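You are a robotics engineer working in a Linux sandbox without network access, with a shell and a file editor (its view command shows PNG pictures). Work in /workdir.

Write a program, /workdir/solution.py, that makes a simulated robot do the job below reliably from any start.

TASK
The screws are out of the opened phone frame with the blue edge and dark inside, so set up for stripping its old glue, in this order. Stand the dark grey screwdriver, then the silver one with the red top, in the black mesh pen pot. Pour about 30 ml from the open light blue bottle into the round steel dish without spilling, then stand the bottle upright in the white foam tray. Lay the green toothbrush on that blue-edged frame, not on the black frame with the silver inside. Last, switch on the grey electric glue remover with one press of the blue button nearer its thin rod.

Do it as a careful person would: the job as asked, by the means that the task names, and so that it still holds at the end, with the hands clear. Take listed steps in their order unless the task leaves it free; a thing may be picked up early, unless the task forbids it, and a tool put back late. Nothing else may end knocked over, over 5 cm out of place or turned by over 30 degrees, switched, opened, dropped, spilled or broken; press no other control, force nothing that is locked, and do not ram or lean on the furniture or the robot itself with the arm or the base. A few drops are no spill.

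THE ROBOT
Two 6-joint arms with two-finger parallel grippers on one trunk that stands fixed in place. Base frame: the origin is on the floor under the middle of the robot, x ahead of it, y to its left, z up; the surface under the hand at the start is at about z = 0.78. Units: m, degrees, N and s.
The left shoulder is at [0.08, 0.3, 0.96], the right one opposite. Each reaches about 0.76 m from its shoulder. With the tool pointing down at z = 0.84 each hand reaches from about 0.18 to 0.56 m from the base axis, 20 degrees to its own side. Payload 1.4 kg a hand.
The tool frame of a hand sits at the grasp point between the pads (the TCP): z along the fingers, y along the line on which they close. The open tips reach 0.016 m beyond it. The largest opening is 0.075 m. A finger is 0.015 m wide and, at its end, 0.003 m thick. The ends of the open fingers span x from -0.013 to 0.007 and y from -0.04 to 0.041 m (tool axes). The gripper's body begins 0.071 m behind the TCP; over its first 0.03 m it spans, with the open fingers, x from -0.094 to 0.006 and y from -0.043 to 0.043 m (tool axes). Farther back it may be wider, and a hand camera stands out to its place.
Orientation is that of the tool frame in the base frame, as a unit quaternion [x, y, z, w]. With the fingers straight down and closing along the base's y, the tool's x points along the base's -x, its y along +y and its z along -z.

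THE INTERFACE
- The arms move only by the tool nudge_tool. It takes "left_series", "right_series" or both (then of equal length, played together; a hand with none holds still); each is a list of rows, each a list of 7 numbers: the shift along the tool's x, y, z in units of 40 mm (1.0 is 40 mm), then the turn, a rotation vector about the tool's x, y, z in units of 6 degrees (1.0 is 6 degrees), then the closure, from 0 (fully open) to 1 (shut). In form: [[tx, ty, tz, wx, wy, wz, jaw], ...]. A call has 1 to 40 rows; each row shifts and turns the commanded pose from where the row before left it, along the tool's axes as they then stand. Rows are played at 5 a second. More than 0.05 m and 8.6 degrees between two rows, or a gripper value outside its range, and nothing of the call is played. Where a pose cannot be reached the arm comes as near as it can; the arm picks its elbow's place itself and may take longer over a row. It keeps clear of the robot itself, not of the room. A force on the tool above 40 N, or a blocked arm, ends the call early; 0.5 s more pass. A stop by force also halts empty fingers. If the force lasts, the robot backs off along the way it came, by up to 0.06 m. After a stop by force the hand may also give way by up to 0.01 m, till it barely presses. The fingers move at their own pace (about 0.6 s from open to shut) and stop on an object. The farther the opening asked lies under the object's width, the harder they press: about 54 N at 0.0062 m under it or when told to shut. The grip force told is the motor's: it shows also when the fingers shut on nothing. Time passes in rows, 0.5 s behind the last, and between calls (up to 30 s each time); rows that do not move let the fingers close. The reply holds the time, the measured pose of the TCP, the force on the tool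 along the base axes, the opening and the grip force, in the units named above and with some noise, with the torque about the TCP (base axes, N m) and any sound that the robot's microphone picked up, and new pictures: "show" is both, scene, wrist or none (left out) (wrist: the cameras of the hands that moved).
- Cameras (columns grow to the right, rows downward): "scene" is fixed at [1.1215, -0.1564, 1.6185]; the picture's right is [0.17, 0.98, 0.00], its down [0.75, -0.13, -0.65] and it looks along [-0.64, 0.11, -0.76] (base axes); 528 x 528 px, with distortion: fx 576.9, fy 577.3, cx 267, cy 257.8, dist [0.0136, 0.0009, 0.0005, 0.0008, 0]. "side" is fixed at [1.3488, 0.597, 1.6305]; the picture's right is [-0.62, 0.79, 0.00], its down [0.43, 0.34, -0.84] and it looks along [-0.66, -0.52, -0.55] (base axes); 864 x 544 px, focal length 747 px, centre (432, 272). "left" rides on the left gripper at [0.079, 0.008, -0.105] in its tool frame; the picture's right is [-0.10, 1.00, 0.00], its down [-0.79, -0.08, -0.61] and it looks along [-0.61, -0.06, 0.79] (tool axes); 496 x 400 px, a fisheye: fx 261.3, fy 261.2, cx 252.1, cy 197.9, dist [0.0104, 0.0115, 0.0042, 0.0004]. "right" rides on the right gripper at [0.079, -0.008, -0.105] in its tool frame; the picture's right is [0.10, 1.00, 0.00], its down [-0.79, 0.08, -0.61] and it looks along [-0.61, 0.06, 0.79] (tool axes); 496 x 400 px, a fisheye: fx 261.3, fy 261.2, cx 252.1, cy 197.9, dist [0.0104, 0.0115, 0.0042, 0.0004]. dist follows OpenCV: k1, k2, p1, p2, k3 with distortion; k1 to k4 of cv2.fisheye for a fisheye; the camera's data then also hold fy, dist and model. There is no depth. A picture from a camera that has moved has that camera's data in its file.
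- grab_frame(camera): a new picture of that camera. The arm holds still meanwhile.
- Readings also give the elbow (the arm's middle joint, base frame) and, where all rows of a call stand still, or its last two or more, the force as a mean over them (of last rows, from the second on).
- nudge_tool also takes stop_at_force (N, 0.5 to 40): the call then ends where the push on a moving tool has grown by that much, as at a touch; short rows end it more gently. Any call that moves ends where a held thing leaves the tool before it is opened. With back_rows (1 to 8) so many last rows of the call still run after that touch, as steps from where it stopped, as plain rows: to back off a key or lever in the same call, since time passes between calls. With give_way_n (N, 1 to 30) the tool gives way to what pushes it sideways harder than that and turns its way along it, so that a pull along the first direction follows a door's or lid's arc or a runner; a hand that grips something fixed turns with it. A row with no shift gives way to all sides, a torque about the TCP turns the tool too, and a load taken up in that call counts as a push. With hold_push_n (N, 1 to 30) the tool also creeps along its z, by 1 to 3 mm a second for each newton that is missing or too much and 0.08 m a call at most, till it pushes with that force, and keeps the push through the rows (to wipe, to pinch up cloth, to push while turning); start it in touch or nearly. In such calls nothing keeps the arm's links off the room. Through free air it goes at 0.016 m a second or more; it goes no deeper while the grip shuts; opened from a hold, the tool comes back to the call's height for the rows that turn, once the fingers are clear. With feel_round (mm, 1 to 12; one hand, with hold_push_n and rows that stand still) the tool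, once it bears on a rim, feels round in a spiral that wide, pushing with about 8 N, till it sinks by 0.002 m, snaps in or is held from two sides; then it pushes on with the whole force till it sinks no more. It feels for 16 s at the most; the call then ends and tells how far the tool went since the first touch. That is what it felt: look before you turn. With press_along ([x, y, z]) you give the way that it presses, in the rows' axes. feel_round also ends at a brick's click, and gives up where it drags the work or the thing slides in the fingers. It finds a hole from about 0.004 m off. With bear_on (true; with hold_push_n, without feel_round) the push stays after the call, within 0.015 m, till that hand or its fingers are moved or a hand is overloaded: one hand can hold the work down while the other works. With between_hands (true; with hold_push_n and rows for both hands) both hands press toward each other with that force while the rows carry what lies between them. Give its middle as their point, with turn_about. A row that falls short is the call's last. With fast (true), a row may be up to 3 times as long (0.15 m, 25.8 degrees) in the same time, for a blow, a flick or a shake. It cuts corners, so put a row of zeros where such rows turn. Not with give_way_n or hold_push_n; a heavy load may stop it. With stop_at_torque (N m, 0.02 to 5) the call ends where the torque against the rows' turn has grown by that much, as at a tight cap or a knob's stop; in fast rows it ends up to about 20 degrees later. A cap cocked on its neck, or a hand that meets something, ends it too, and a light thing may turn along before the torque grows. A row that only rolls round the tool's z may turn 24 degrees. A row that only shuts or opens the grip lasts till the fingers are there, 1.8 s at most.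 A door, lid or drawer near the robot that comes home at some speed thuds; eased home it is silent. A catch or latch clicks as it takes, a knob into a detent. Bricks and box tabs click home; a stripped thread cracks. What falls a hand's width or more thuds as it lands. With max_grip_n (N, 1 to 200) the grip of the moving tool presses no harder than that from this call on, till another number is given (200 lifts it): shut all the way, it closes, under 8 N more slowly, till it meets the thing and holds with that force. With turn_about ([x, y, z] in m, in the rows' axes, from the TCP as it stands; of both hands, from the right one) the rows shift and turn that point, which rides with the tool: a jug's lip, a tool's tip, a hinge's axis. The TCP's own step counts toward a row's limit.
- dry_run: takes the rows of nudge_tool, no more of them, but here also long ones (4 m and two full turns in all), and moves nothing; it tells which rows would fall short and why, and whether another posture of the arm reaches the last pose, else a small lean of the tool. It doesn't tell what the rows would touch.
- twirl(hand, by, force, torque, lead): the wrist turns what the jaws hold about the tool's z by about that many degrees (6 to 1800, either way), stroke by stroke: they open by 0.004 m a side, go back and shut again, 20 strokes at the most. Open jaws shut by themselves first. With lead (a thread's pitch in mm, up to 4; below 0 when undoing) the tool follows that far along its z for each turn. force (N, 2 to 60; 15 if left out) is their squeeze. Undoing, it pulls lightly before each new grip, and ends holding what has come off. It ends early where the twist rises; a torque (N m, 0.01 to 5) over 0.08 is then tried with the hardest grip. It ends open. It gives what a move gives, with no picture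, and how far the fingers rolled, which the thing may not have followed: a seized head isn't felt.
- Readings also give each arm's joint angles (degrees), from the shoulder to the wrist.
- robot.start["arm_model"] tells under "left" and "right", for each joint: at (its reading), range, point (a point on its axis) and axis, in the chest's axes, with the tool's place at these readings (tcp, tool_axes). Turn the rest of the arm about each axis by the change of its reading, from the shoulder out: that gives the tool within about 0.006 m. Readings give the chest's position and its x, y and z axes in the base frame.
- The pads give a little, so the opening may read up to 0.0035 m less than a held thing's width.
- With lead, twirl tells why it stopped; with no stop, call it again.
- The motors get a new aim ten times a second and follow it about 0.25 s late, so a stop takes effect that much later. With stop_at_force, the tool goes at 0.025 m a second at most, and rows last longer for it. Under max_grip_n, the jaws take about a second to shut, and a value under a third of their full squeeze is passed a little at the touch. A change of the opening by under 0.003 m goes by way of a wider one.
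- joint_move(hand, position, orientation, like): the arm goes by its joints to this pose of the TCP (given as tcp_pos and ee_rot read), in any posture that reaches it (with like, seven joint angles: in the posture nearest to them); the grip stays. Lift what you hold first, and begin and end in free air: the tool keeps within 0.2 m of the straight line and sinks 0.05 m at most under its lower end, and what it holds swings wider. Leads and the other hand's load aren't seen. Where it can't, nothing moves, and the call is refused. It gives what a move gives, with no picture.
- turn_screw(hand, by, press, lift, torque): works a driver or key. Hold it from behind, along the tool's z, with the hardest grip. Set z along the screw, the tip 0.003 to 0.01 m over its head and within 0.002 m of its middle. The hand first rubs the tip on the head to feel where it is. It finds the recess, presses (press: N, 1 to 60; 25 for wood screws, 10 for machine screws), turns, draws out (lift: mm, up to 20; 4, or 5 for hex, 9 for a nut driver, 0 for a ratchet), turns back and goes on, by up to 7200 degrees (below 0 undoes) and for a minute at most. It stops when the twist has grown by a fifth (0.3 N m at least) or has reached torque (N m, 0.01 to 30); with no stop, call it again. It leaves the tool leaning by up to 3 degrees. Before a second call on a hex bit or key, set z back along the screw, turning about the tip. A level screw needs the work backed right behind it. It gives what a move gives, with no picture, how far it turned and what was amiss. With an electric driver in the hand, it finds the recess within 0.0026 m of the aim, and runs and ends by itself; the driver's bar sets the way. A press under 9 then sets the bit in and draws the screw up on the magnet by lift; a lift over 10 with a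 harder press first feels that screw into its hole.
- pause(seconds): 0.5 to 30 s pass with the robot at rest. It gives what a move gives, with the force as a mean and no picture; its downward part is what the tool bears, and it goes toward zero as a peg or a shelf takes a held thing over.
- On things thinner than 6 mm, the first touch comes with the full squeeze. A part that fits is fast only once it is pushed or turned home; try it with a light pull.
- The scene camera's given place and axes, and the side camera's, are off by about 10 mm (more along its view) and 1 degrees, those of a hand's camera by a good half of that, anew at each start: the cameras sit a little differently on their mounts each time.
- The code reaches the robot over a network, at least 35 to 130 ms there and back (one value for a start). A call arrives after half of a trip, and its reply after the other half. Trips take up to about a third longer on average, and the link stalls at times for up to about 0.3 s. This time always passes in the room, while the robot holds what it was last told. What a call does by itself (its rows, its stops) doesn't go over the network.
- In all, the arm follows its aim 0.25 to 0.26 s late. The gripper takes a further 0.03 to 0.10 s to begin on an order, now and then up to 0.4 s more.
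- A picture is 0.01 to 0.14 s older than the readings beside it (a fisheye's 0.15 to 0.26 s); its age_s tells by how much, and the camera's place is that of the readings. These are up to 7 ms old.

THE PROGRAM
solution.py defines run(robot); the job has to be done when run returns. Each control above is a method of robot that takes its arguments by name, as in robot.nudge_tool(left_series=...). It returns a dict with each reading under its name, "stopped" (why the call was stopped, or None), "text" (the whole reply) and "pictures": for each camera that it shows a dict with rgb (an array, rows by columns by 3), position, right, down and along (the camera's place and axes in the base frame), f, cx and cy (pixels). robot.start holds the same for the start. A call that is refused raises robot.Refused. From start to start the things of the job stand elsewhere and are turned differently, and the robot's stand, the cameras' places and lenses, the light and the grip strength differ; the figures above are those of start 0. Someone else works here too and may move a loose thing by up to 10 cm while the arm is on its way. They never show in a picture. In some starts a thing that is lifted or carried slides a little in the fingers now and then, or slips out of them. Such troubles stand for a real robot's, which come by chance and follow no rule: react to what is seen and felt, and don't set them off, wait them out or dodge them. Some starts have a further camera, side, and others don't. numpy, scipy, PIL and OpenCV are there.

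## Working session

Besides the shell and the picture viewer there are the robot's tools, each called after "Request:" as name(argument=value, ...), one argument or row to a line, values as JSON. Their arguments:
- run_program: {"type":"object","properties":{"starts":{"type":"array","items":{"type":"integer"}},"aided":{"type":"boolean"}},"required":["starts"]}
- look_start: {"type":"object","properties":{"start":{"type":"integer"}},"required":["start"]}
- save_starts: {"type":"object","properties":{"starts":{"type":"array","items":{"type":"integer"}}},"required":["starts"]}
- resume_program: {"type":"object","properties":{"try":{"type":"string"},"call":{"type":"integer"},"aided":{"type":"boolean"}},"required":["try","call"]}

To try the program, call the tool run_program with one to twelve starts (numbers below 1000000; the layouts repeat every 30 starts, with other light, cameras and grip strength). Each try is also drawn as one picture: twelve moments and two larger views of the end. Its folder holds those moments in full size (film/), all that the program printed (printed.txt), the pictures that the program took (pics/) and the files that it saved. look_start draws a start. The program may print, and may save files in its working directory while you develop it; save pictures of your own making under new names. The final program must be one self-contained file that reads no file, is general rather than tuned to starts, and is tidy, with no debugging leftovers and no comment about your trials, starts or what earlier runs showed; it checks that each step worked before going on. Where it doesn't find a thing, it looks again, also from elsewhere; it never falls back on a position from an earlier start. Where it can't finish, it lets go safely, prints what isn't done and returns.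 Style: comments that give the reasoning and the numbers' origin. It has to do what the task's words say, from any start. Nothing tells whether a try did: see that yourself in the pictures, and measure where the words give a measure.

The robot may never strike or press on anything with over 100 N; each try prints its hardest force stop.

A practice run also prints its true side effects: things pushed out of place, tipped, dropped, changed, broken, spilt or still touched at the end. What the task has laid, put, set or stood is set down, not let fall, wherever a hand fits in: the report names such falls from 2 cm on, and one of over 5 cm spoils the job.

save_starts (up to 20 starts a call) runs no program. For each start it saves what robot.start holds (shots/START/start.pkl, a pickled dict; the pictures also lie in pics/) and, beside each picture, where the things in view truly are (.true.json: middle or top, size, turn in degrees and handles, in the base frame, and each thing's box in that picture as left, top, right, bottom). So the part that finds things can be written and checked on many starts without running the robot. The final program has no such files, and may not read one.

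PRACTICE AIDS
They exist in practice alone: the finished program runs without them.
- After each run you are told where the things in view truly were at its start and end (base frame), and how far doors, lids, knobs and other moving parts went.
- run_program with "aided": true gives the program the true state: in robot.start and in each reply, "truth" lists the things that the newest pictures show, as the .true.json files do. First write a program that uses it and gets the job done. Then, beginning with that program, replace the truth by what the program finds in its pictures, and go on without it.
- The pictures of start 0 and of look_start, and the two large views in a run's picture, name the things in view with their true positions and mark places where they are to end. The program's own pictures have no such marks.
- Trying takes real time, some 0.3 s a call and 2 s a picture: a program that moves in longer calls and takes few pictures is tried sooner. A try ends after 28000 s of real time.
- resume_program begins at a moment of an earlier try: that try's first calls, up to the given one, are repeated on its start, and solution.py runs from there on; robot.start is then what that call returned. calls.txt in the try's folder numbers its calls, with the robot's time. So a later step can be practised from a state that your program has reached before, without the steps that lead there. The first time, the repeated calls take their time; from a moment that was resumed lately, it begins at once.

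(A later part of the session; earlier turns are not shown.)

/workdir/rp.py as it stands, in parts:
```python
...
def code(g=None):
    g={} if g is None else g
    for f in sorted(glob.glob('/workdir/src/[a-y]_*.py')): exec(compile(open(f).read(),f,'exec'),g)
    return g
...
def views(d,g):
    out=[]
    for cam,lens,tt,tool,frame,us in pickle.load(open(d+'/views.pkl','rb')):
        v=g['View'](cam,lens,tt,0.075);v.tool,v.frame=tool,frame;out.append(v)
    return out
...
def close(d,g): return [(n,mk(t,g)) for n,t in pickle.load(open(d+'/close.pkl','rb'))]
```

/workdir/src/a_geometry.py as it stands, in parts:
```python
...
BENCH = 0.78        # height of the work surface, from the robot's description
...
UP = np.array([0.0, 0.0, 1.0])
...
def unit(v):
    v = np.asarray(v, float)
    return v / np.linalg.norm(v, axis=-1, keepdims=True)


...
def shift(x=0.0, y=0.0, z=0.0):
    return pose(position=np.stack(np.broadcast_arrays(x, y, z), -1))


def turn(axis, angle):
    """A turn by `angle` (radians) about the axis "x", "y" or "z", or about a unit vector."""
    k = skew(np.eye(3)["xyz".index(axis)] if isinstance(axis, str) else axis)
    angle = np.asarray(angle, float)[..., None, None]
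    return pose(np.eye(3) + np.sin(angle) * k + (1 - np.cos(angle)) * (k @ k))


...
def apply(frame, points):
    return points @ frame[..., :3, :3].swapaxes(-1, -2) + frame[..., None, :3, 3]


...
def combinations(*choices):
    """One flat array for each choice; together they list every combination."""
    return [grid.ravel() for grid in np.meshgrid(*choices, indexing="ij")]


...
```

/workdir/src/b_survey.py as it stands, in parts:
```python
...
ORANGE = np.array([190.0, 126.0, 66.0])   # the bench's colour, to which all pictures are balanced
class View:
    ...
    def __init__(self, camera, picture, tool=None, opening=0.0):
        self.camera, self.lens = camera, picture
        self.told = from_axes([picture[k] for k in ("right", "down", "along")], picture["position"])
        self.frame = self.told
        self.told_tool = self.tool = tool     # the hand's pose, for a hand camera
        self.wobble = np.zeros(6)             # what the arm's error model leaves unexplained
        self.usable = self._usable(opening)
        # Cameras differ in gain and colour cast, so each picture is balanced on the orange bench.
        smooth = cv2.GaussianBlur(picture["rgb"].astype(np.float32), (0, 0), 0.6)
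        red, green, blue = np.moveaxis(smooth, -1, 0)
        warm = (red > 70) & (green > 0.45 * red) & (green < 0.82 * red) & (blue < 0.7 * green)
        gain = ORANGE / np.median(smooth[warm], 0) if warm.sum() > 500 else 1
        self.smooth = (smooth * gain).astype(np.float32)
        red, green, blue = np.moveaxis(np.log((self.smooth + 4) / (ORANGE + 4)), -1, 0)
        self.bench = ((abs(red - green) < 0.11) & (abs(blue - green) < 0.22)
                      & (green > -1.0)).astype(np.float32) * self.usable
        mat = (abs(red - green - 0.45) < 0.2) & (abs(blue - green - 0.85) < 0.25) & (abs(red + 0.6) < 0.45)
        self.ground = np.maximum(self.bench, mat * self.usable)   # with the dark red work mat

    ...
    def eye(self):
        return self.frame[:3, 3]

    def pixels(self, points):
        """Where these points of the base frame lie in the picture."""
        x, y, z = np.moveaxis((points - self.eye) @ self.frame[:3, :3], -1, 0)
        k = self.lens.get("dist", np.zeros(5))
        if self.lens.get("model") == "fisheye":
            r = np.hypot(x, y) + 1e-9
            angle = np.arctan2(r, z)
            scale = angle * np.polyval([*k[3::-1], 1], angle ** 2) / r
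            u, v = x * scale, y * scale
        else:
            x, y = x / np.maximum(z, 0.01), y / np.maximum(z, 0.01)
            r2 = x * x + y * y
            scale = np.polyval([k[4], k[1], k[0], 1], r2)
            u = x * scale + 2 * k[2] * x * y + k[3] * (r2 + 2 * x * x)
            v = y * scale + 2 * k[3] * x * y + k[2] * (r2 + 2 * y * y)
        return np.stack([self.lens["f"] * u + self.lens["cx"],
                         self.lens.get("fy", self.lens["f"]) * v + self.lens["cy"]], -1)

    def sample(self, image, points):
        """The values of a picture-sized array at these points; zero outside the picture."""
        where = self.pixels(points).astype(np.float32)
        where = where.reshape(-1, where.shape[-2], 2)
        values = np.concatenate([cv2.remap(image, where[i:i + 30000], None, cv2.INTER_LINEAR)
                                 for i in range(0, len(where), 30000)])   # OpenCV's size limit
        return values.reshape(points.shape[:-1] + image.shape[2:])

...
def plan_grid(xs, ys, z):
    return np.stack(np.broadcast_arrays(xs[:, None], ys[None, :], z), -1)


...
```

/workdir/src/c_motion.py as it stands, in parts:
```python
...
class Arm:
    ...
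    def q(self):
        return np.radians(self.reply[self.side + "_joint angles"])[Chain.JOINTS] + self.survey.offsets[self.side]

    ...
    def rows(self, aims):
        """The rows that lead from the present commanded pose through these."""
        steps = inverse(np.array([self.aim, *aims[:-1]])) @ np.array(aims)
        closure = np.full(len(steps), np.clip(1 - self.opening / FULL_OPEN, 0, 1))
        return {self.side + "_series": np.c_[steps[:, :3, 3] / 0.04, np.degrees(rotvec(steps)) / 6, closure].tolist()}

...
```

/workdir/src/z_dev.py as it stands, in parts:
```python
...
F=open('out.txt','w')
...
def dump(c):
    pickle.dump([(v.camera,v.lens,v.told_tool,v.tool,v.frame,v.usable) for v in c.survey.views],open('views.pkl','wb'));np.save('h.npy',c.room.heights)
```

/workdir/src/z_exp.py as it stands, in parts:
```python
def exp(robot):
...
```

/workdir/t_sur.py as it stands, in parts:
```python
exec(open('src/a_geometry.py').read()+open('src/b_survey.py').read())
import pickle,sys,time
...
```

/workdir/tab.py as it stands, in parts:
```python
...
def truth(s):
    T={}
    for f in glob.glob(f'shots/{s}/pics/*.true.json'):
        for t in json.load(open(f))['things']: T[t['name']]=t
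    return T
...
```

View /workdir/view/o.png

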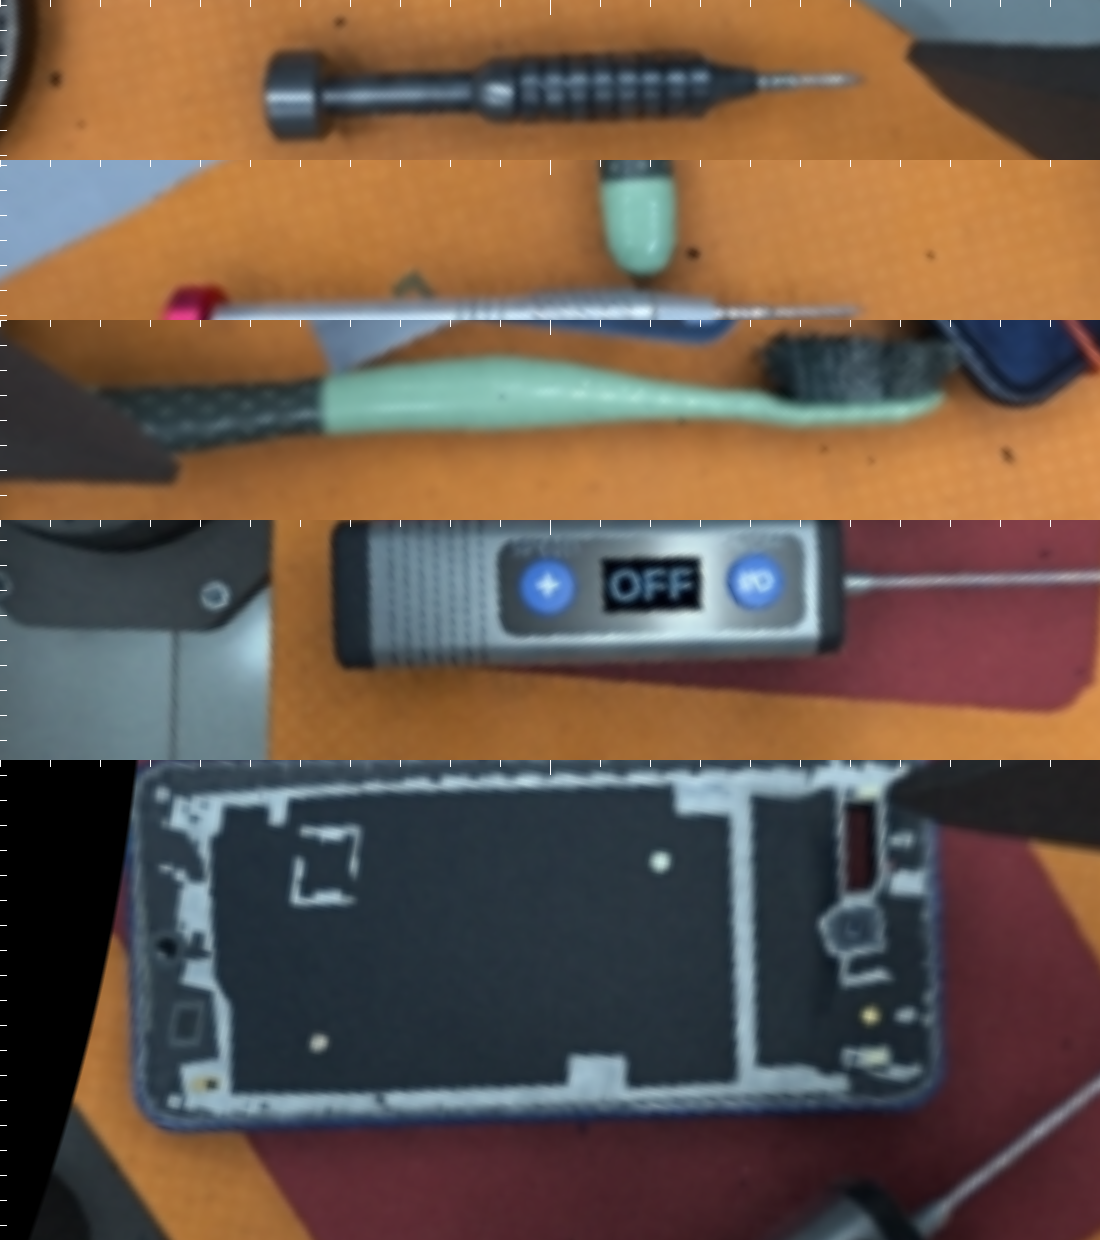

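```bash
cd /workdir
cat > src/d_sight.py <<'E'


# ---------------------------------------------------------------------------
# Finding things: each is a set of coloured patches in space, fitted to all pictures at once
# ---------------------------------------------------------------------------

def colour(darkest, lightest, red, blue):
    """A range of colours: of brightness, and of log(red / green) and log(blue / green)."""
    low, high = np.array([np.log([darkest + 4, lightest + 4]), red, blue], np.float32).T
    return (low + high) / 2, (high - low) / 2


# Read off balanced pictures, in which grey looks a little blue.
DARK = colour(4, 105, (-0.50, 0.22), (-0.25, 0.50))
STEEL = colour(50, 400, (-0.40, 0.20), (-0.25, 0.40))
SILVER = colour(85, 400, (-0.35, 0.15), (-0.20, 0.35))
WHITE = colour(135, 400, (-0.30, 0.10), (-0.15, 0.25))
RED = colour(15, 150, (0.85, 3.2), (0.10, 1.6))
GREEN = colour(70, 300, (-0.75, -0.12), (-0.45, 0.0))
LIGHT_BLUE = colour(35, 230, (-1.5, -0.35), (0.12, 0.62))
BLUE = colour(50, 230, (-1.1, -0.2), (0.28, 1.0))


def likeness(tones, shade):
    """1 well inside a range of colours, 0.5 on its border and 0 far outside."""
    away = ((tones - shade[0]) / shade[1]) ** 2
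    return 1 / (1 + (away * away).sum(-1) ** 2)


def spots(xs, ys, z):
    """Sample points as rows of x, y, z and a sideways shift, which only round outlines need."""
    return np.stack(combinations(xs, ys, z, 0.0), 1)


def ring(radii, z, x=0.0, count=24):
    angle, radius = combinations(np.arange(count) * 2 * np.pi / count, radii)
    return np.stack(np.broadcast_arrays(x + radius * np.cos(angle), radius * np.sin(angle), z, 0.0), 1)


def border(x, y, z):
    along = np.linspace(-0.9, 0.9, 9)
    return np.vstack([spots(x * along, [-y, y], z), spots([-x, x], y * along[::2], z)])


def lathe(axis, places, radii):
    """Points just inside and just outside the outline of a round part, from wherever it is seen."""
    along = np.linspace(places[0], places[-1], 3 + int((places[-1] - places[0]) / 0.007))
    radius = np.interp(along, places, radii)
    centres = along[:, None] * np.eye(3)[axis]
    inner = np.maximum(radius - 0.0015, 0)
    return [np.vstack([np.c_[centres, sign * aside] for aside in asides for sign in (-1, 1)])
            for asides in ((inner, 0.35 * inner), (radius + 0.0015, radius + 0.0035))]


class Model:
    """What a thing looks like: patches that have a colour (+1) or must not have it (-1).

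    The first patch surrounds the model's origin, or the point `level` above it; the search starts there.
    """

    def __init__(self, name, patches, level, rest=np.eye(4), axis=0, turns=1):
        self.name, self.patches, self.level, self.axis, self.turns = name, patches, level, axis, turns
        self.rest = shift(z=BENCH) @ rest   # its pose when it rests on the bench at the base's origin

    def lying(self, x, y, yaw):
        return shift(x, y) @ turn("z", yaw) @ self.rest

    def rate(self, patch, frames, views):
        """How well one patch fits, from 0 to 1, for each of these poses of the thing."""
        points, shade, sign = patch
        centres = apply(frames, points[:, :3]).astype(np.float32)
        total = weights = 0
        for view in views:
            where = centres
            if points[:, 3].any():
                across = unit(np.cross(frames[:, :3, self.axis], frames[:, :3, 3] - view.eye))
                where = centres + (points[:, 3:] * across[:, None]).astype(np.float32)
            seen = view.sample(view.tones, where)
            weight = seen[..., 3] * view.detail(frames[:, :3, 3])[:, None]
            total, weights = total + (weight * likeness(seen[..., :3], shade)).sum(1), weights + weight.sum(1)
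        doubt = 0.01 * len(points)   # what no picture shows counts as undecided
        return 0.5 + sign * (total - weights / 2) / (weights + doubt)

    def score(self, frames, views):
        """The harmonic mean over the patches, which one bad patch pulls down."""
        return 1 / np.mean([1 / (0.1 + self.rate(patch, frames, views)) for patch in self.patches], 0) - 0.1

    def fit(self, posed, guess, spread, views, rounds=7):
        """Improve the numbers from which `posed` makes a pose, by trying random ones near the best."""
        random, spread = np.random.default_rng(0), np.array(spread, float)
        for _ in range(rounds):
            trials = guess + spread * random.normal(size=(50 * len(spread), len(spread)))
            elite = trials[np.argsort(-self.score(posed(*trials.T), views))[:5 * len(spread)]]
            guess, spread = elite.mean(0), 0.3 * spread + 0.8 * elite.std(0)
        return self.score(posed(*guess)[None], views)[0], guess

    def candidates(self, top):
        """Places and turns that look promising in a top view; each patch weeds out more of them."""
        cells = top.grid[::2, ::2][likeness(top.tones[::2, ::2, :3], self.patches[0][1]) > 0.3]
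        cell, yaw = combinations(np.arange(len(cells)), np.arange(self.turns) * 2 * np.pi / self.turns)
        guesses, cost = np.c_[cells[cell.astype(int), :2], yaw], np.zeros(len(yaw))
        for points, shade, sign in self.patches:
            points = points[abs(points[:, 2] + self.rest[2, 3] - top.grid[0, 0, 2]) < 0.016]
            if len(points) and len(guesses):
                points = points[::max(1, len(points) * len(guesses) // 1500000) | 1]
                cost += 1 / (0.1 + self.rate((points, shade, sign), self.lying(*guesses.T), [top]))
                best = np.argsort(cost)[:max(3000, len(cost) // 3)]
                guesses, cost = guesses[best], cost[best]
        distinct = []
        while len(guesses) and len(distinct) < 8:
            distinct.append(guesses[0])
            guesses = guesses[(np.linalg.norm(guesses[:, :2] - guesses[0, :2], axis=1) > 0.02)
                              | (np.cos(guesses[:, 2] - guesses[0, 2]) < 0.8)]
        return distinct

    def find(self, views, top):
        """The best score and pose for the thing resting on the bench."""
        options = []
        for guess in self.candidates(top):
            place = self.lying(*guess)[:3, 3]
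            best = sorted(views, key=lambda view: -view.detail(place) * view.sample(view.usable, place[None])[0])[:6]
            options.append((*self.fit(self.lying, guess, [0.004, 0.004, 0.05], best, 3), best))
        fits = [self.fit(self.lying, guess, [0.002, 0.002, 0.02], best)
                for _, guess, best in sorted(options, key=lambda option: -option[0])[:2]]
        score, guess = max(fits, key=lambda fit: fit[0], default=(0.0, np.zeros(3)))
        return score, self.lying(*guess)


class TopView(View):
    """The bench as from straight above, sharp at one height: the median of each cell's best views."""

    CELL = 0.0015

    def __init__(self, views, level, low, high):
        self.grid = plan_grid(*(np.arange(low[k], high[k], self.CELL) for k in (0, 1)), BENCH + level)
        self.frame = shift(y=1.0, z=1000.0)
        seen = np.array([view.sample(view.tones, self.grid.astype(np.float32)) for view in views])
        weights = seen[..., 3] * [view.detail(self.grid) for view in views]
        order = np.argsort(-weights, 0)[:5]
        seen = np.take_along_axis(seen, order[..., None], 0)
        count = (seen[..., 3] > 0.99).sum(0)
        seen = np.sort(np.where(seen[..., 3:] > 0.99, seen, 9), 0)
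        self.tones = np.take_along_axis(seen, np.maximum(count - 1, 0)[None, ..., None] // 2, 0)[0]
        self.tones[..., 3] = count > 0

    def pixels(self, points):
        return ((points - self.grid[0, 0]) / self.CELL)[..., 1::-1]

    def detail(self, points):
        return np.ones(points.shape[:-1])


def screwdriver(name, parts, height):
    """Parts are (colour, places along the axis toward the tip, radii); they lie 2 degrees tip down."""
    patches = []
    for shade, places, radii in parts:
        inside, outside = lathe(0, np.array(places) + [0.001, *[0] * (len(places) - 2), -0.001], radii)
        patches += [(inside, shade, 1), (outside, shade, -1)]
    top, tip = min(part[1][0] for part in parts), max(part[1][-1] for part in parts)
    cap = next(shade for shade, places, _ in parts if places[0] == top)
    patches += [(spots(top - np.array([0.002, 0.004]), [-0.003, 0, 0.003], 0), cap, -1)]
    model = Model(name, patches, 0.007, shift(z=height) @ turn("y", 0.035), turns=90)
    model.top, model.tip = top, tip
    return model


# All sizes are measured in close pictures of the things.
GREY_DRIVER = screwdriver("dark grey screwdriver", [
    (DARK, [-0.024, 0.023, 0.032], [0.0062, 0.0062, 0.003]), (DARK, [-0.054, -0.024], [0.0045, 0.0045]),
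    (DARK, [-0.066, -0.054], [0.0087, 0.0087]), (STEEL, [0.033, 0.053], [0.001, 0.001])], 0.0068)
SILVER_DRIVER = screwdriver("silver screwdriver", [
    (RED, [-0.004, 0.004], [0.0078, 0.0078]), (SILVER, [0.005, 0.060], [0.0045, 0.0045]),
    (SILVER, [0.060, 0.085, 0.104], [0.0045, 0.0056, 0.003]), (STEEL, [0.106, 0.132], [0.001, 0.001])], 0.0085)
BRUSH_BODY, BRUSH_NECK, BRUSH_GRIP, BRUSH_TAIL = (lathe(0, *part) for part in (
    ([-0.028, 0.005, 0.03], [0.005, 0.006, 0.0035]), ([0.03, 0.09], [0.003, 0.002]),
    ([-0.074, -0.031], [0.0055, 0.005]), ([-0.092, -0.077], [0.004, 0.006])))
TOOTHBRUSH = Model("green toothbrush", [
    (BRUSH_BODY[0], GREEN, 1), (BRUSH_BODY[1] * [1, 1, 1, 1.2], GREEN, -1), (BRUSH_GRIP[0], DARK, 1),
    (BRUSH_GRIP[1] * [1, 1, 1, 1.2], DARK, -1), (BRUSH_TAIL[0], GREEN, 1), (BRUSH_NECK[0][:5], GREEN, 1)],
    0.007, shift(z=0.006), turns=90)
POT = Model("pen pot", [
    (ring([0.015, 0.035], 0.003), DARK, 1), (ring([0.043, 0.047], 0.003), DARK, -1),
    (ring(0.039, 0.095, count=48), DARK, 1), (ring([0.043, 0.046], 0.098), DARK, -1)], 0.007)
BOTTLE_FOOT, BOTTLE_NECK = lathe(2, [0.006, 0.05], [0.0183] * 2), lathe(2, [0.098, 0.11, 0.12], [0.017, 0.01, 0.01])
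BOTTLE = Model("light blue bottle", [
    (BOTTLE_FOOT[0], LIGHT_BLUE, 1), (BOTTLE_FOOT[1], LIGHT_BLUE, -1),
    (BOTTLE_NECK[0], LIGHT_BLUE, 1), (BOTTLE_NECK[1], LIGHT_BLUE, -1)], 0.028, axis=2)
DISH = Model("steel dish", [
    (ring([0.008, 0.02], 0.015), SILVER, 1), (ring([0.039, 0.043], 0.025), STEEL, 1),
    (ring([0.047, 0.05], 0.025), STEEL, -1)], 0.028)
TRAY = Model("white foam tray", [
    (spots(np.linspace(-0.07, 0.07, 7), [-0.025, 0, 0.025], 0.005), WHITE, 1),
    (border(0.086, 0.042, 0.014), SILVER, 1), (border(0.093, 0.049, 0.014), SILVER, -1),
    (border(0.099, 0.055, 0.01), SILVER, -1)], 0.007, turns=60)
FRAME = Model("blue-edged phone frame", [
    (spots(np.linspace(-0.035, 0.034, 6), [-0.02, 0, 0.02], 0.005), DARK, 1),
    (spots(np.linspace(-0.06, 0.06, 13), [-0.0305, 0.0305], 0.007), SILVER, 1),
    (spots(0.041, np.linspace(-0.024, 0.024, 9), 0.006), SILVER, 1),
    (spots([-0.056, -0.05, 0.049, 0.053], [-0.015, 0, 0.015], 0.005), DARK, 1),
    (border(0.085, 0.042, 0.008), DARK, -1)], 0.007, turns=90)
# Its origin lies under the power button; the rod points along x and the other button is 42 mm back.
REMOVER = Model("glue remover", [
    (ring(0.0038, 0.028, count=12), BLUE, 1), (ring(0.0038, 0.028, -0.042, 12), BLUE, 1),
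    (np.vstack([ring(0.0072, 0.028, x, 12) for x in (0, -0.042)]), BLUE, -1),
    (spots([-0.072, -0.066, -0.06, -0.054], [-0.006, 0, 0.006], 0.026), STEEL, 1),
    (spots([0.03, 0.04, 0.05], [-0.007, 0.007], 0.014), STEEL, -1),
    (spots(np.linspace(0.025, 0.08, 12), 0, 0.014), STEEL, 1)], 0.028, turns=72)
THINGS = [GREY_DRIVER, SILVER_DRIVER, TOOTHBRUSH, POT, BOTTLE, DISH, TRAY, FRAME, REMOVER]
E
python3 - <<'E'
p='src/b_survey.py';s=open(p).read()
s=s.replace('''        red, green, blue = np.moveaxis(np.log((self.smooth + 4) / (ORANGE + 4)), -1, 0)
''','''        red, green, blue = np.moveaxis(np.log(self.smooth + 4), -1, 0)
        # Brightness and hue apart, so that shade changes only the first; then where the room is seen.
        self.tones = np.dstack([(red + green + blue) / 3, red - green, blue - green, self.usable])
        red, green, blue = np.moveaxis(np.log((self.smooth + 4) / (ORANGE + 4)), -1, 0)
''')
s=s.replace('''    def sample(self''','''    def detail(self, points):
        """How much this view counts at a point: its pixels per square millimetre of bench."""
        line = self.eye - points
        return 1e-6 * self.lens["f"] ** 2 * (0.3 + 0.7 * abs(unit(line)[..., 2])) / (line ** 2).sum(-1)

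    def sample(self''')
s=s.replace('''        x, y, z = np.moveaxis((points - self.eye) @ self.frame[:3, :3], -1, 0)
        k = self.lens.get("dist", np.zeros(5))
''','''        frame = self.frame.astype(points.dtype)
        x, y, z = np.moveaxis((points - frame[:3, 3]) @ frame[:3, :3], -1, 0)
        k = [float(value) for value in self.lens.get("dist", np.zeros(5))]
''').replace('''            r = np.hypot(x, y) + 1e-9
            angle = np.arctan2(r, z)
            scale = angle * np.polyval([*k[3::-1], 1], angle ** 2) / r
''','''            r = np.sqrt(x * x + y * y) + 1e-9
            angle = np.arctan2(r, z)
            a2 = angle * angle
            scale = angle * (1 + a2 * (k[0] + a2 * (k[1] + a2 * (k[2] + a2 * k[3])))) / r
''').replace("scale = np.polyval([k[4], k[1], k[0], 1], r2)","scale = 1 + r2 * (k[0] + r2 * (k[1] + r2 * k[4]))")
open(p,'w').write(s)
E
cat > t_det.py <<'E'
import rp,sys,pickle,time,tab,re;rp.code(globals())
TN=dict(zip(THINGS,['grey precision screwdriver','silver screwdriver swivel top','cleaning toothbrush','pen pot','alcohol bottle','steel screw dish','foam screen tray','blue phone frame','glue remover power button']))
if __name__=='__main__':
  for d in sys.argv[1:]:
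    V=rp.views(d,globals());T=tab.truth(int(d.split('start')[1])%30);t=time.time()
    tops={l:TopView(V,l,(.05,-.85),(.85,.65)) for l in(.007,.028)};print(d,'tops',round(time.time()-t,1));out={}
    for m in THINGS:
        t=time.time();s,F=m.find(V,tops[m.level]);out[m.name]=F;tt=T.get(TN[m],{});p=tt.get('centre',tt.get('top',[0,0,0]))
        print(f'{m.name[:14]:14s} {s:.2f}',((F[:2,3]-p[:2])*1e3).round(),round(np.degrees(np.arctan2(F[1,0],F[0,0]))),tt.get('yaw'),np.array([m.rate(p,F[None],V)[0] for p in m.patches]).round(2),round(time.time()-t,1))
    pickle.dump(out,open(d+'/found.pkl','wb'))
E
python3 t_det.py runs/012_start{0,9,23}
```

```text
runs/012_start0 tops 3.0
dark grey scre 0.72 [  53. -515.] 179 125.0 [0.74 0.86 0.9  0.64 0.74 0.71 0.64 0.63 0.8 ] 8.3
silver screwdr 0.74 [-6. 15.] -147 None [0.39 0.99 0.81 0.93 0.83 0.94 0.44 0.94 0.95] 1.0
green toothbru 0.82 [-6. 12.] -54 -56.0 [0.72 0.98 0.76 0.97 0.7  0.69] 1.1
pen pot        0.82 [-0. 11.] -1 82.0 [0.94 0.82 0.73 0.7 ] 0.7
light blue bot 0.76 [ 8. 19.] 1 -57.0 [0.65 0.97 0.57 0.94] 0.4
steel dish     0.69 [125. 333.] 4 -90.0 [1.   0.71 0.48] 0.7
white foam tra 0.82 [12. 23.] 91 -90.0 [0.85 0.74 0.69 0.83] 1.0
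blue-edged pho 0.91 [ 4. 10.] -32 -123.0 [0.95 0.79 0.87 0.96 0.97] 6.8
glue remover   0.54 [  43. -435.] 91 None [0.54 0.92 0.42 0.45 0.53 0.65] 0.6
runs/012_start9 tops 2.7
dark grey scre 0.70 [  28. -537.] 177 125.0 [0.78 0.86 0.95 0.69 0.69 0.63 0.4  0.72 0.77] 7.7
silver screwdr 0.79 [543. 336.] -150 None [0.38 0.99 0.88 0.92 0.9  0.95 0.59 0.96 0.97] 0.8
green toothbru 0.81 [ -6. -12.] -56 -56.0 [0.74 0.96 0.73 0.97 0.74 0.7 ] 1.1
pen pot        0.81 [-8. -9.] -1 65.0 [0.95 0.8  0.78 0.72] 0.7
light blue bot 0.75 [-12. -11.] 1 -174.0 [0.64 0.95 0.58 0.93] 0.5
steel dish     0.81 [-16. -11.] 9 -91.0 [0.92 0.83 0.68] 0.6
white foam tra 0.84 [-13. -13.] -91 -90.0 [0.98 0.74 0.68 0.89] 1.0
blue-edged pho 0.90 [-12. -10.] -33 -123.0 [0.97 0.81 0.84 0.96 0.96] 5.4
glue remover   0.56 [  10. -458.] -98 None [0.71 0.55 0.44 0.62 0.83 0.43] 0.6
runs/012_start23 tops 2.2
dark grey scre 0.72 [  26. -509.] 177 17.0 [0.7  0.88 0.91 0.76 0.59 0.64 0.47 0.68 0.92] 6.4
silver screwdr 0.69 [-11.  -1.] -150 None [0.22 0.98 0.8  0.88 0.87 0.87 0.44 0.93 0.92] 1.0
green toothbru 0.82 [-16.  -0.] -55 -56.0 [0.72 0.98 0.71 0.97 0.7  0.72] 1.1
pen pot        0.78 [-15.  -2.] 0 101.0 [0.96 0.73 0.69 0.7 ] 0.8
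light blue bot 0.68 [-9. -4.] 1 -134.0 [0.5  0.97 0.6  0.81] 0.5
steel dish     0.72 [-410. -713.] -5 -90.0 [0.84 0.79 0.58] 0.6
white foam tra 0.88 [-16.  -4.] -90 -90.0 [0.99 0.88 0.72 0.91] 1.0
blue-edged pho 0.87 [-14.  -3.] -32 -123.0 [0.95 0.72 0.76 0.93 0.96] 5.5
glue remover   0.45 [   9. -447.] -90 None [0.86 0.78 0.3  0.21 0.79 0.43] 0.6
```

```bash
cd /workdir; cat > t_gt.py <<'E'
import rp,sys,pickle,time,tab,os;rp.code(globals())
TN=dict(zip(THINGS,[('grey precision screwdriver',.005,0),('silver precision screwdriver',-.068,0),('cleaning toothbrush',0,0),('pen pot',0,0),('alcohol bottle',0,0),('steel screw dish',0,0),('foam screen tray',0,0),('blue phone frame',0,90),('electric glue remover',.033,0)]))
def gt(d,V):
    s=int(d.split('start')[1])%30
    T=pickle.load(open(d+'/truth.pkl','rb')) if os.path.exists(d+'/truth.pkl') else tab.truth(s);G={}
    for m,(n,dx,dy) in TN.items():
        if n not in T: continue
        p=T[n].get('centre',T[n].get('top'));y=np.radians(T[n]['yaw']+dy);G[m]=np.array([p[0]+dx*np.cos(y),p[1]+dx*np.sin(y),y])
    A=np.array([G[m][:2] for m in(POT,TRAY,FRAME,BOTTLE)]);B=np.array([m.fit(m.lying,G[m],[.012,.012,.03],V)[1][:2] for m in(POT,TRAY,FRAME,BOTTLE)])
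    a,b=(A-A.mean(0))@[1,1j],(B-B.mean(0))@[1,1j];k=(b*a.conj()).sum()/(abs(a)**2).sum()
    for m in G:
        z=k*((G[m][:2]-A.mean(0))@[1,1j]);G[m]=np.array([z.real+B.mean(0)[0],z.imag+B.mean(0)[1],G[m][2]+np.angle(k)])
    return G,k
def wher(m,pts,F,v):
    return apply(F,pts[:,:3])+pts[:,3:]*unit(np.cross(F[:3,m.axis],F[:3,3]-v.eye))
if __name__=='__main__':
    D={}
    for d in sys.argv[1:]:
        V=rp.views(d,globals());G,k=gt(d,V);C=rp.close(d,globals());print(d,abs(k).round(4),np.degrees(np.angle(k)).round(2))
        for m in G:
            cv=[v for n,v in C if n==TN[m][0]];s,g=m.fit(m.lying,G[m],[.003,.003,.03],cv+V[:0]);D[d,m.name]=g
            print(m.name[:12],round(s,2),((g-G[m])*[1e3,1e3,57]).round(1),end=' | ')
        print()
    pickle.dump(D,open('gt.pkl','wb'))
E
python3 t_gt.py runs/012_start{0,9,23}
cat > t_tone.py <<'E'
from t_gt import *
D=pickle.load(open('gt.pkl','rb'));R={d:(rp.views(d,globals()),rp.close(d,globals())) for d in {k[0] for k in D}}
for m in THINGS:
    for i,(pts,shade,sign) in enumerate(m.patches):
        if sign<0: continue
        X=[]
        for d,(V,C) in R.items():
            F=m.lying(*D[d,m.name]);vs=[v for n,v in C if n==TN[m][0]]+sorted(V,key=lambda v:-v.detail(F[:3,3]))[:5]
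            for v in vs: t=v.sample(v.tones,wher(m,pts,F,v));X.append(t[t[:,3]>.99,:3])
        X=np.vstack(X);q=np.percentile(X,[7,50,93],axis=0);print(m.name[:12],i,'L',(np.exp(q[:,0])-4).round(),'a',q[:,1].round(2),'b',q[:,2].round(2),likeness(X,shade).mean().round(2))
E
python3 t_tone.py
```

```text
runs/012_start0 0.9965 2.38
dark grey sc 0.83 [ 6.2 -2.8 -1.1] | silver screw 0.87 [11.8  5.  -1.6] | green toothb 0.81 [-0.   6.3 -0.4] | pen pot 0.89 [ 1.4 -0.3 -3.2] | light blue b 0.66 [1.8 2.9 1.2] | steel dish 0.97 [-1.3  0.   4.4] | white foam t 0.99 [-7.6 -9.2 -1.1] | blue-edged p 0.95 [ 0.7 -0.1 -0.1] | glue remover 0.97 [-1.6  0.6 -0.3] | 
runs/012_start9 0.9895 -1.17
dark grey sc 0.82 [ 5.2 -2.5  0.3] | silver screw 0.88 [ 5.8  4.4 -0.4] | green toothb 0.79 [1.3 3.4 0.3] | pen pot 0.9 [ 2.2 -0.7 -6.7] | light blue b 0.64 [ -0.5 -10.   -0.5] | steel dish 0.94 [ 2.9 -0.9 -2. ] | white foam t 0.95 [ 6.6 -1.7  1. ] | blue-edged p 0.85 [-0.1 -2.1 -0.8] | glue remover 0.96 [-0.7 -3.2  0.4] | 
runs/012_start23 1.0041 0.17
dark grey sc 0.66 [-4.7  1.4 -0.2] | silver screw 0.82 [ 7.9  5.9 -0.5] | green toothb 0.88 [-0.4  2.4  0.1] | pen pot 0.8 [ 1.2  1.2 -7.5] | light blue b 0.75 [-6.8 -3.   0.7] | steel dish 0.96 [-1.8  1.6  4.5] | white foam t 0.94 [-1.5 -4.7 -0.5] | blue-edged p 0.96 [ 1.  -0.  -0.2] | glue remover 0.86 [ 0.1  1.7 -0.2] | 
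dark grey sc 0 L [ 39.  61. 115.] a [-0.22 -0.07  0.33] b [-0.36  0.08  0.17] 0.66
dark grey sc 2 L [ 40.  69. 129.] a [-0.21 -0.1   0.27] b [-0.26  0.08  0.16] 0.67
dark grey sc 4 L [ 32.  62. 116.] a [-0.22  0.02  0.39] b [-0.46  0.03  0.16] 0.58
dark grey sc 6 L [ 86. 124. 167.] a [-0.05  0.18  0.36] b [-0.46 -0.15  0.05] 0.52
silver screw 0 L [ 37.  76. 120.] a [0.4  0.76 1.38] b [-0.59 -0.06  0.77] 0.33
silver screw 2 L [ 63. 132. 195.] a [-0.18 -0.11  0.52] b [0.01 0.11 0.23] 0.79
silver screw 4 L [ 74. 133. 193.] a [-0.17 -0.12  0.04] b [0.01 0.1  0.15] 0.86
silver screw 6 L [ 98. 131. 174.] a [-0.1   0.08  0.25] b [-0.21 -0.03  0.11] 0.77
green toothb 0 L [104. 164. 193.] a [-0.36 -0.31 -0.15] b [-0.13 -0.06 -0.02] 0.79
green toothb 2 L [ 60.  84. 124.] a [-0.3  -0.18  0.27] b [-0.36  0.03  0.09] 0.6
green toothb 4 L [ 90. 138. 171.] a [-0.36 -0.24  0.2 ] b [-0.33 -0.07  0.06] 0.51
green toothb 5 L [125. 167. 194.] a [-0.32 -0.28 -0.01] b [-0.19 -0.09 -0.03] 0.74
pen pot 0 L [35. 54. 83.] a [-0.18 -0.13 -0.07] b [0.05 0.1  0.15] 0.95
pen pot 2 L [26. 53. 73.] a [-0.12  0.04  0.28] b [-0.23  0.02  0.11] 0.79
light blue b 0 L [ 76.  96. 130.] a [-0.69 -0.48  0.38] b [-0.48  0.29  0.36] 0.61
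light blue b 2 L [ 36.  99. 169.] a [-1.3  -0.55  0.34] b [-0.43  0.31  0.5 ] 0.56
steel dish 0 L [132. 229. 269.] a [-0.19 -0.12  0.  ] b [-0.03  0.05  0.16] 1.0
steel dish 1 L [ 70.  97. 186.] a [-0.23 -0.18  0.07] b [-0.02  0.13  0.18] 0.96
white foam t 0 L [192. 212. 225.] a [-0.17 -0.15 -0.14] b [0.03 0.1  0.14] 0.98
white foam t 1 L [119. 185. 219.] a [-0.2  -0.14  0.35] b [-0.44  0.1   0.17] 0.85
blue-edged p 0 L [39. 49. 68.] a [-0.31 -0.25 -0.21] b [0.15 0.2  0.25] 0.97
blue-edged p 1 L [ 55. 124. 192.] a [-0.3  -0.18 -0.15] b [0.07 0.14 0.24] 0.74
blue-edged p 2 L [ 91. 142. 198.] a [-0.22 -0.16 -0.14] b [0.06 0.11 0.15] 0.93
blue-edged p 3 L [36. 50. 67.] a [-0.31 -0.25 -0.2 ] b [0.15 0.2  0.26] 0.96
glue remover 0 L [ 84. 129. 169.] a [-0.51 -0.38 -0.28] b [0.34 0.45 0.56] 0.86
glue remover 1 L [ 73. 108. 145.] a [-0.61 -0.49 -0.35] b [0.4  0.54 0.62] 0.95
glue remover 3 L [ 92. 126. 164.] a [-0.22 -0.2  -0.16] b [0.1  0.13 0.18] 1.0
glue remover 5 L [ 90. 123. 159.] a [-0.11  0.12  0.29] b [-0.12  0.11  0.17] 0.67
```

```bash
cd /workdir; cat > t_ov.py <<'E'
from t_gt import *
def overlay(m,F,v,h=80,size=320):
    u,w=v.pixels(apply(F,np.vstack([p[0][:,:3] for p in m.patches])).mean(0));k=size/(2*h)
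    M=np.array([[k,0,size/2-k*u],[0,k,size/2-k*w]]);im=cv2.warpAffine(v.smooth,M,(size,size),flags=cv2.INTER_CUBIC).clip(0,255).astype(np.uint8)
    for pts,shade,sign in m.patches:
        for x,y in v.pixels(wher(m,pts,F,v))*k+M[:,2]: cv2.circle(im,(int(round(x)),int(round(y))),1,(255,255,0) if sign>0 else (255,0,255),-1)
    return im
if __name__=='__main__':
    D=pickle.load(open('gt.pkl','rb'));rows=[]
    for d in sys.argv[2:]:
        C=rp.close(d,globals());rows.append(np.hstack([overlay(m,m.lying(*D[d,m.name]),v,110 if m is TOOTHBRUSH else 85) for m in THINGS if any(k in m.name for k in sys.argv[1].split(',')) for n,v in C if n==TN[m][0]]))
    cv2.imwrite('view/o.png',np.vstack(rows)[...,::-1])
E
python3 t_ov.py silver,bottle runs/012_start{0,9}
```

```text
(no output)
```

View /workdir/view/o.png

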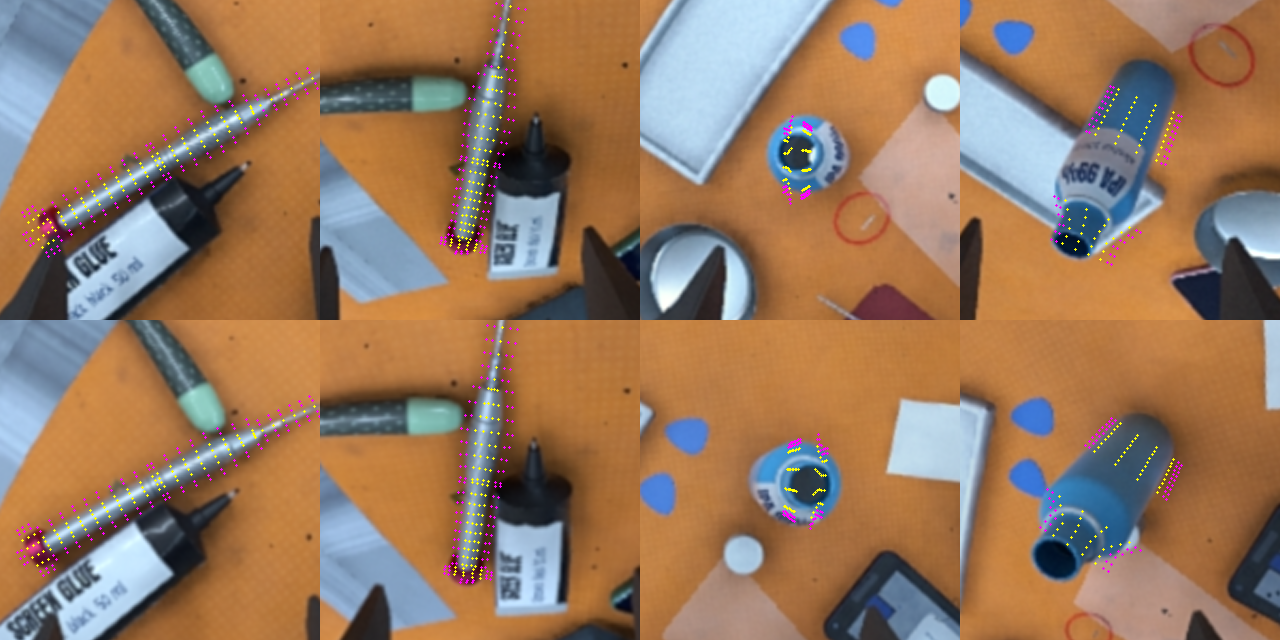

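```bash
cd /workdir; cat > t_rect.py <<'E'
from t_gt import *
D=pickle.load(open('gt.pkl','rb'));d='runs/012_start0';C=rp.close(d,globals());rows=[];c=.0002
def tick(im,x0):
    im=im.clip(0,255).astype(np.uint8).copy()
    for x in range(x0%50,im.shape[1],50): cv2.line(im,(x,0),(x,14 if x==x0 else 6),(255,255,255),1)
    for y in range(im.shape[0]//2%25,im.shape[0],25): cv2.line(im,(0,y),(12 if y==im.shape[0]//2 else 6,y),(255,255,255),1)
    return im
for m,x0,W,dd in ((SILVER_DRIVER,-.03,.024,d),(TOOTHBRUSH,-.11,.02,'runs/012_start23')):
    v=[v for n,v in rp.close(dd,globals()) if n==TN[m][0]][0];F=m.lying(*D[dd,m.name])
    g=plan_grid(np.arange(1100)*c+x0,np.arange(W,-W,-c),0).swapaxes(0,1);rows.append(tick(v.sample(v.smooth,apply(F,g)),round(-x0/c)))
# bottle: triangulate the mouth, then a vertical section
vs=[v for n,v in C if n=='alcohol bottle'];V=rp.views(d,globals())
M=Model('m',[(ring([.003,.0065],.123),colour(0,55,(-1.5,.3),(-.3,1)),1),(ring(.0105,.123),LIGHT_BLUE,1)],.028)
s,g=M.fit(lambda x,y,z:shift(x,y,z+BENCH),np.r_[D[d,BOTTLE.name][:2],0],[.004,.004,.002],vs);print(s,g,D[d,BOTTLE.name])
for v in (vs[1],V[1]):
    ac=unit(np.cross(UP,np.r_[g[:2],.8]-v.eye));P=np.r_[g[:2],BENCH]+(np.arange(1100)*c-.04)[None,:,None]*UP+np.arange(.026,-.026,-c)[:,None,None]*ac
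    rows.append(tick(v.sample(v.smooth,P),200));print(np.degrees(np.arccos(unit(v.eye-np.r_[g[:2],.85])[2])))
cv2.imwrite('view/o.png',np.vstack(rows)[...,::-1])
E
python3 t_rect.py
```

```text
0.5413536351357471 [ 0.63  -0.274 -0.004] [ 0.632 -0.269 -0.933]
44.24005891634431
56.15166255052413
```

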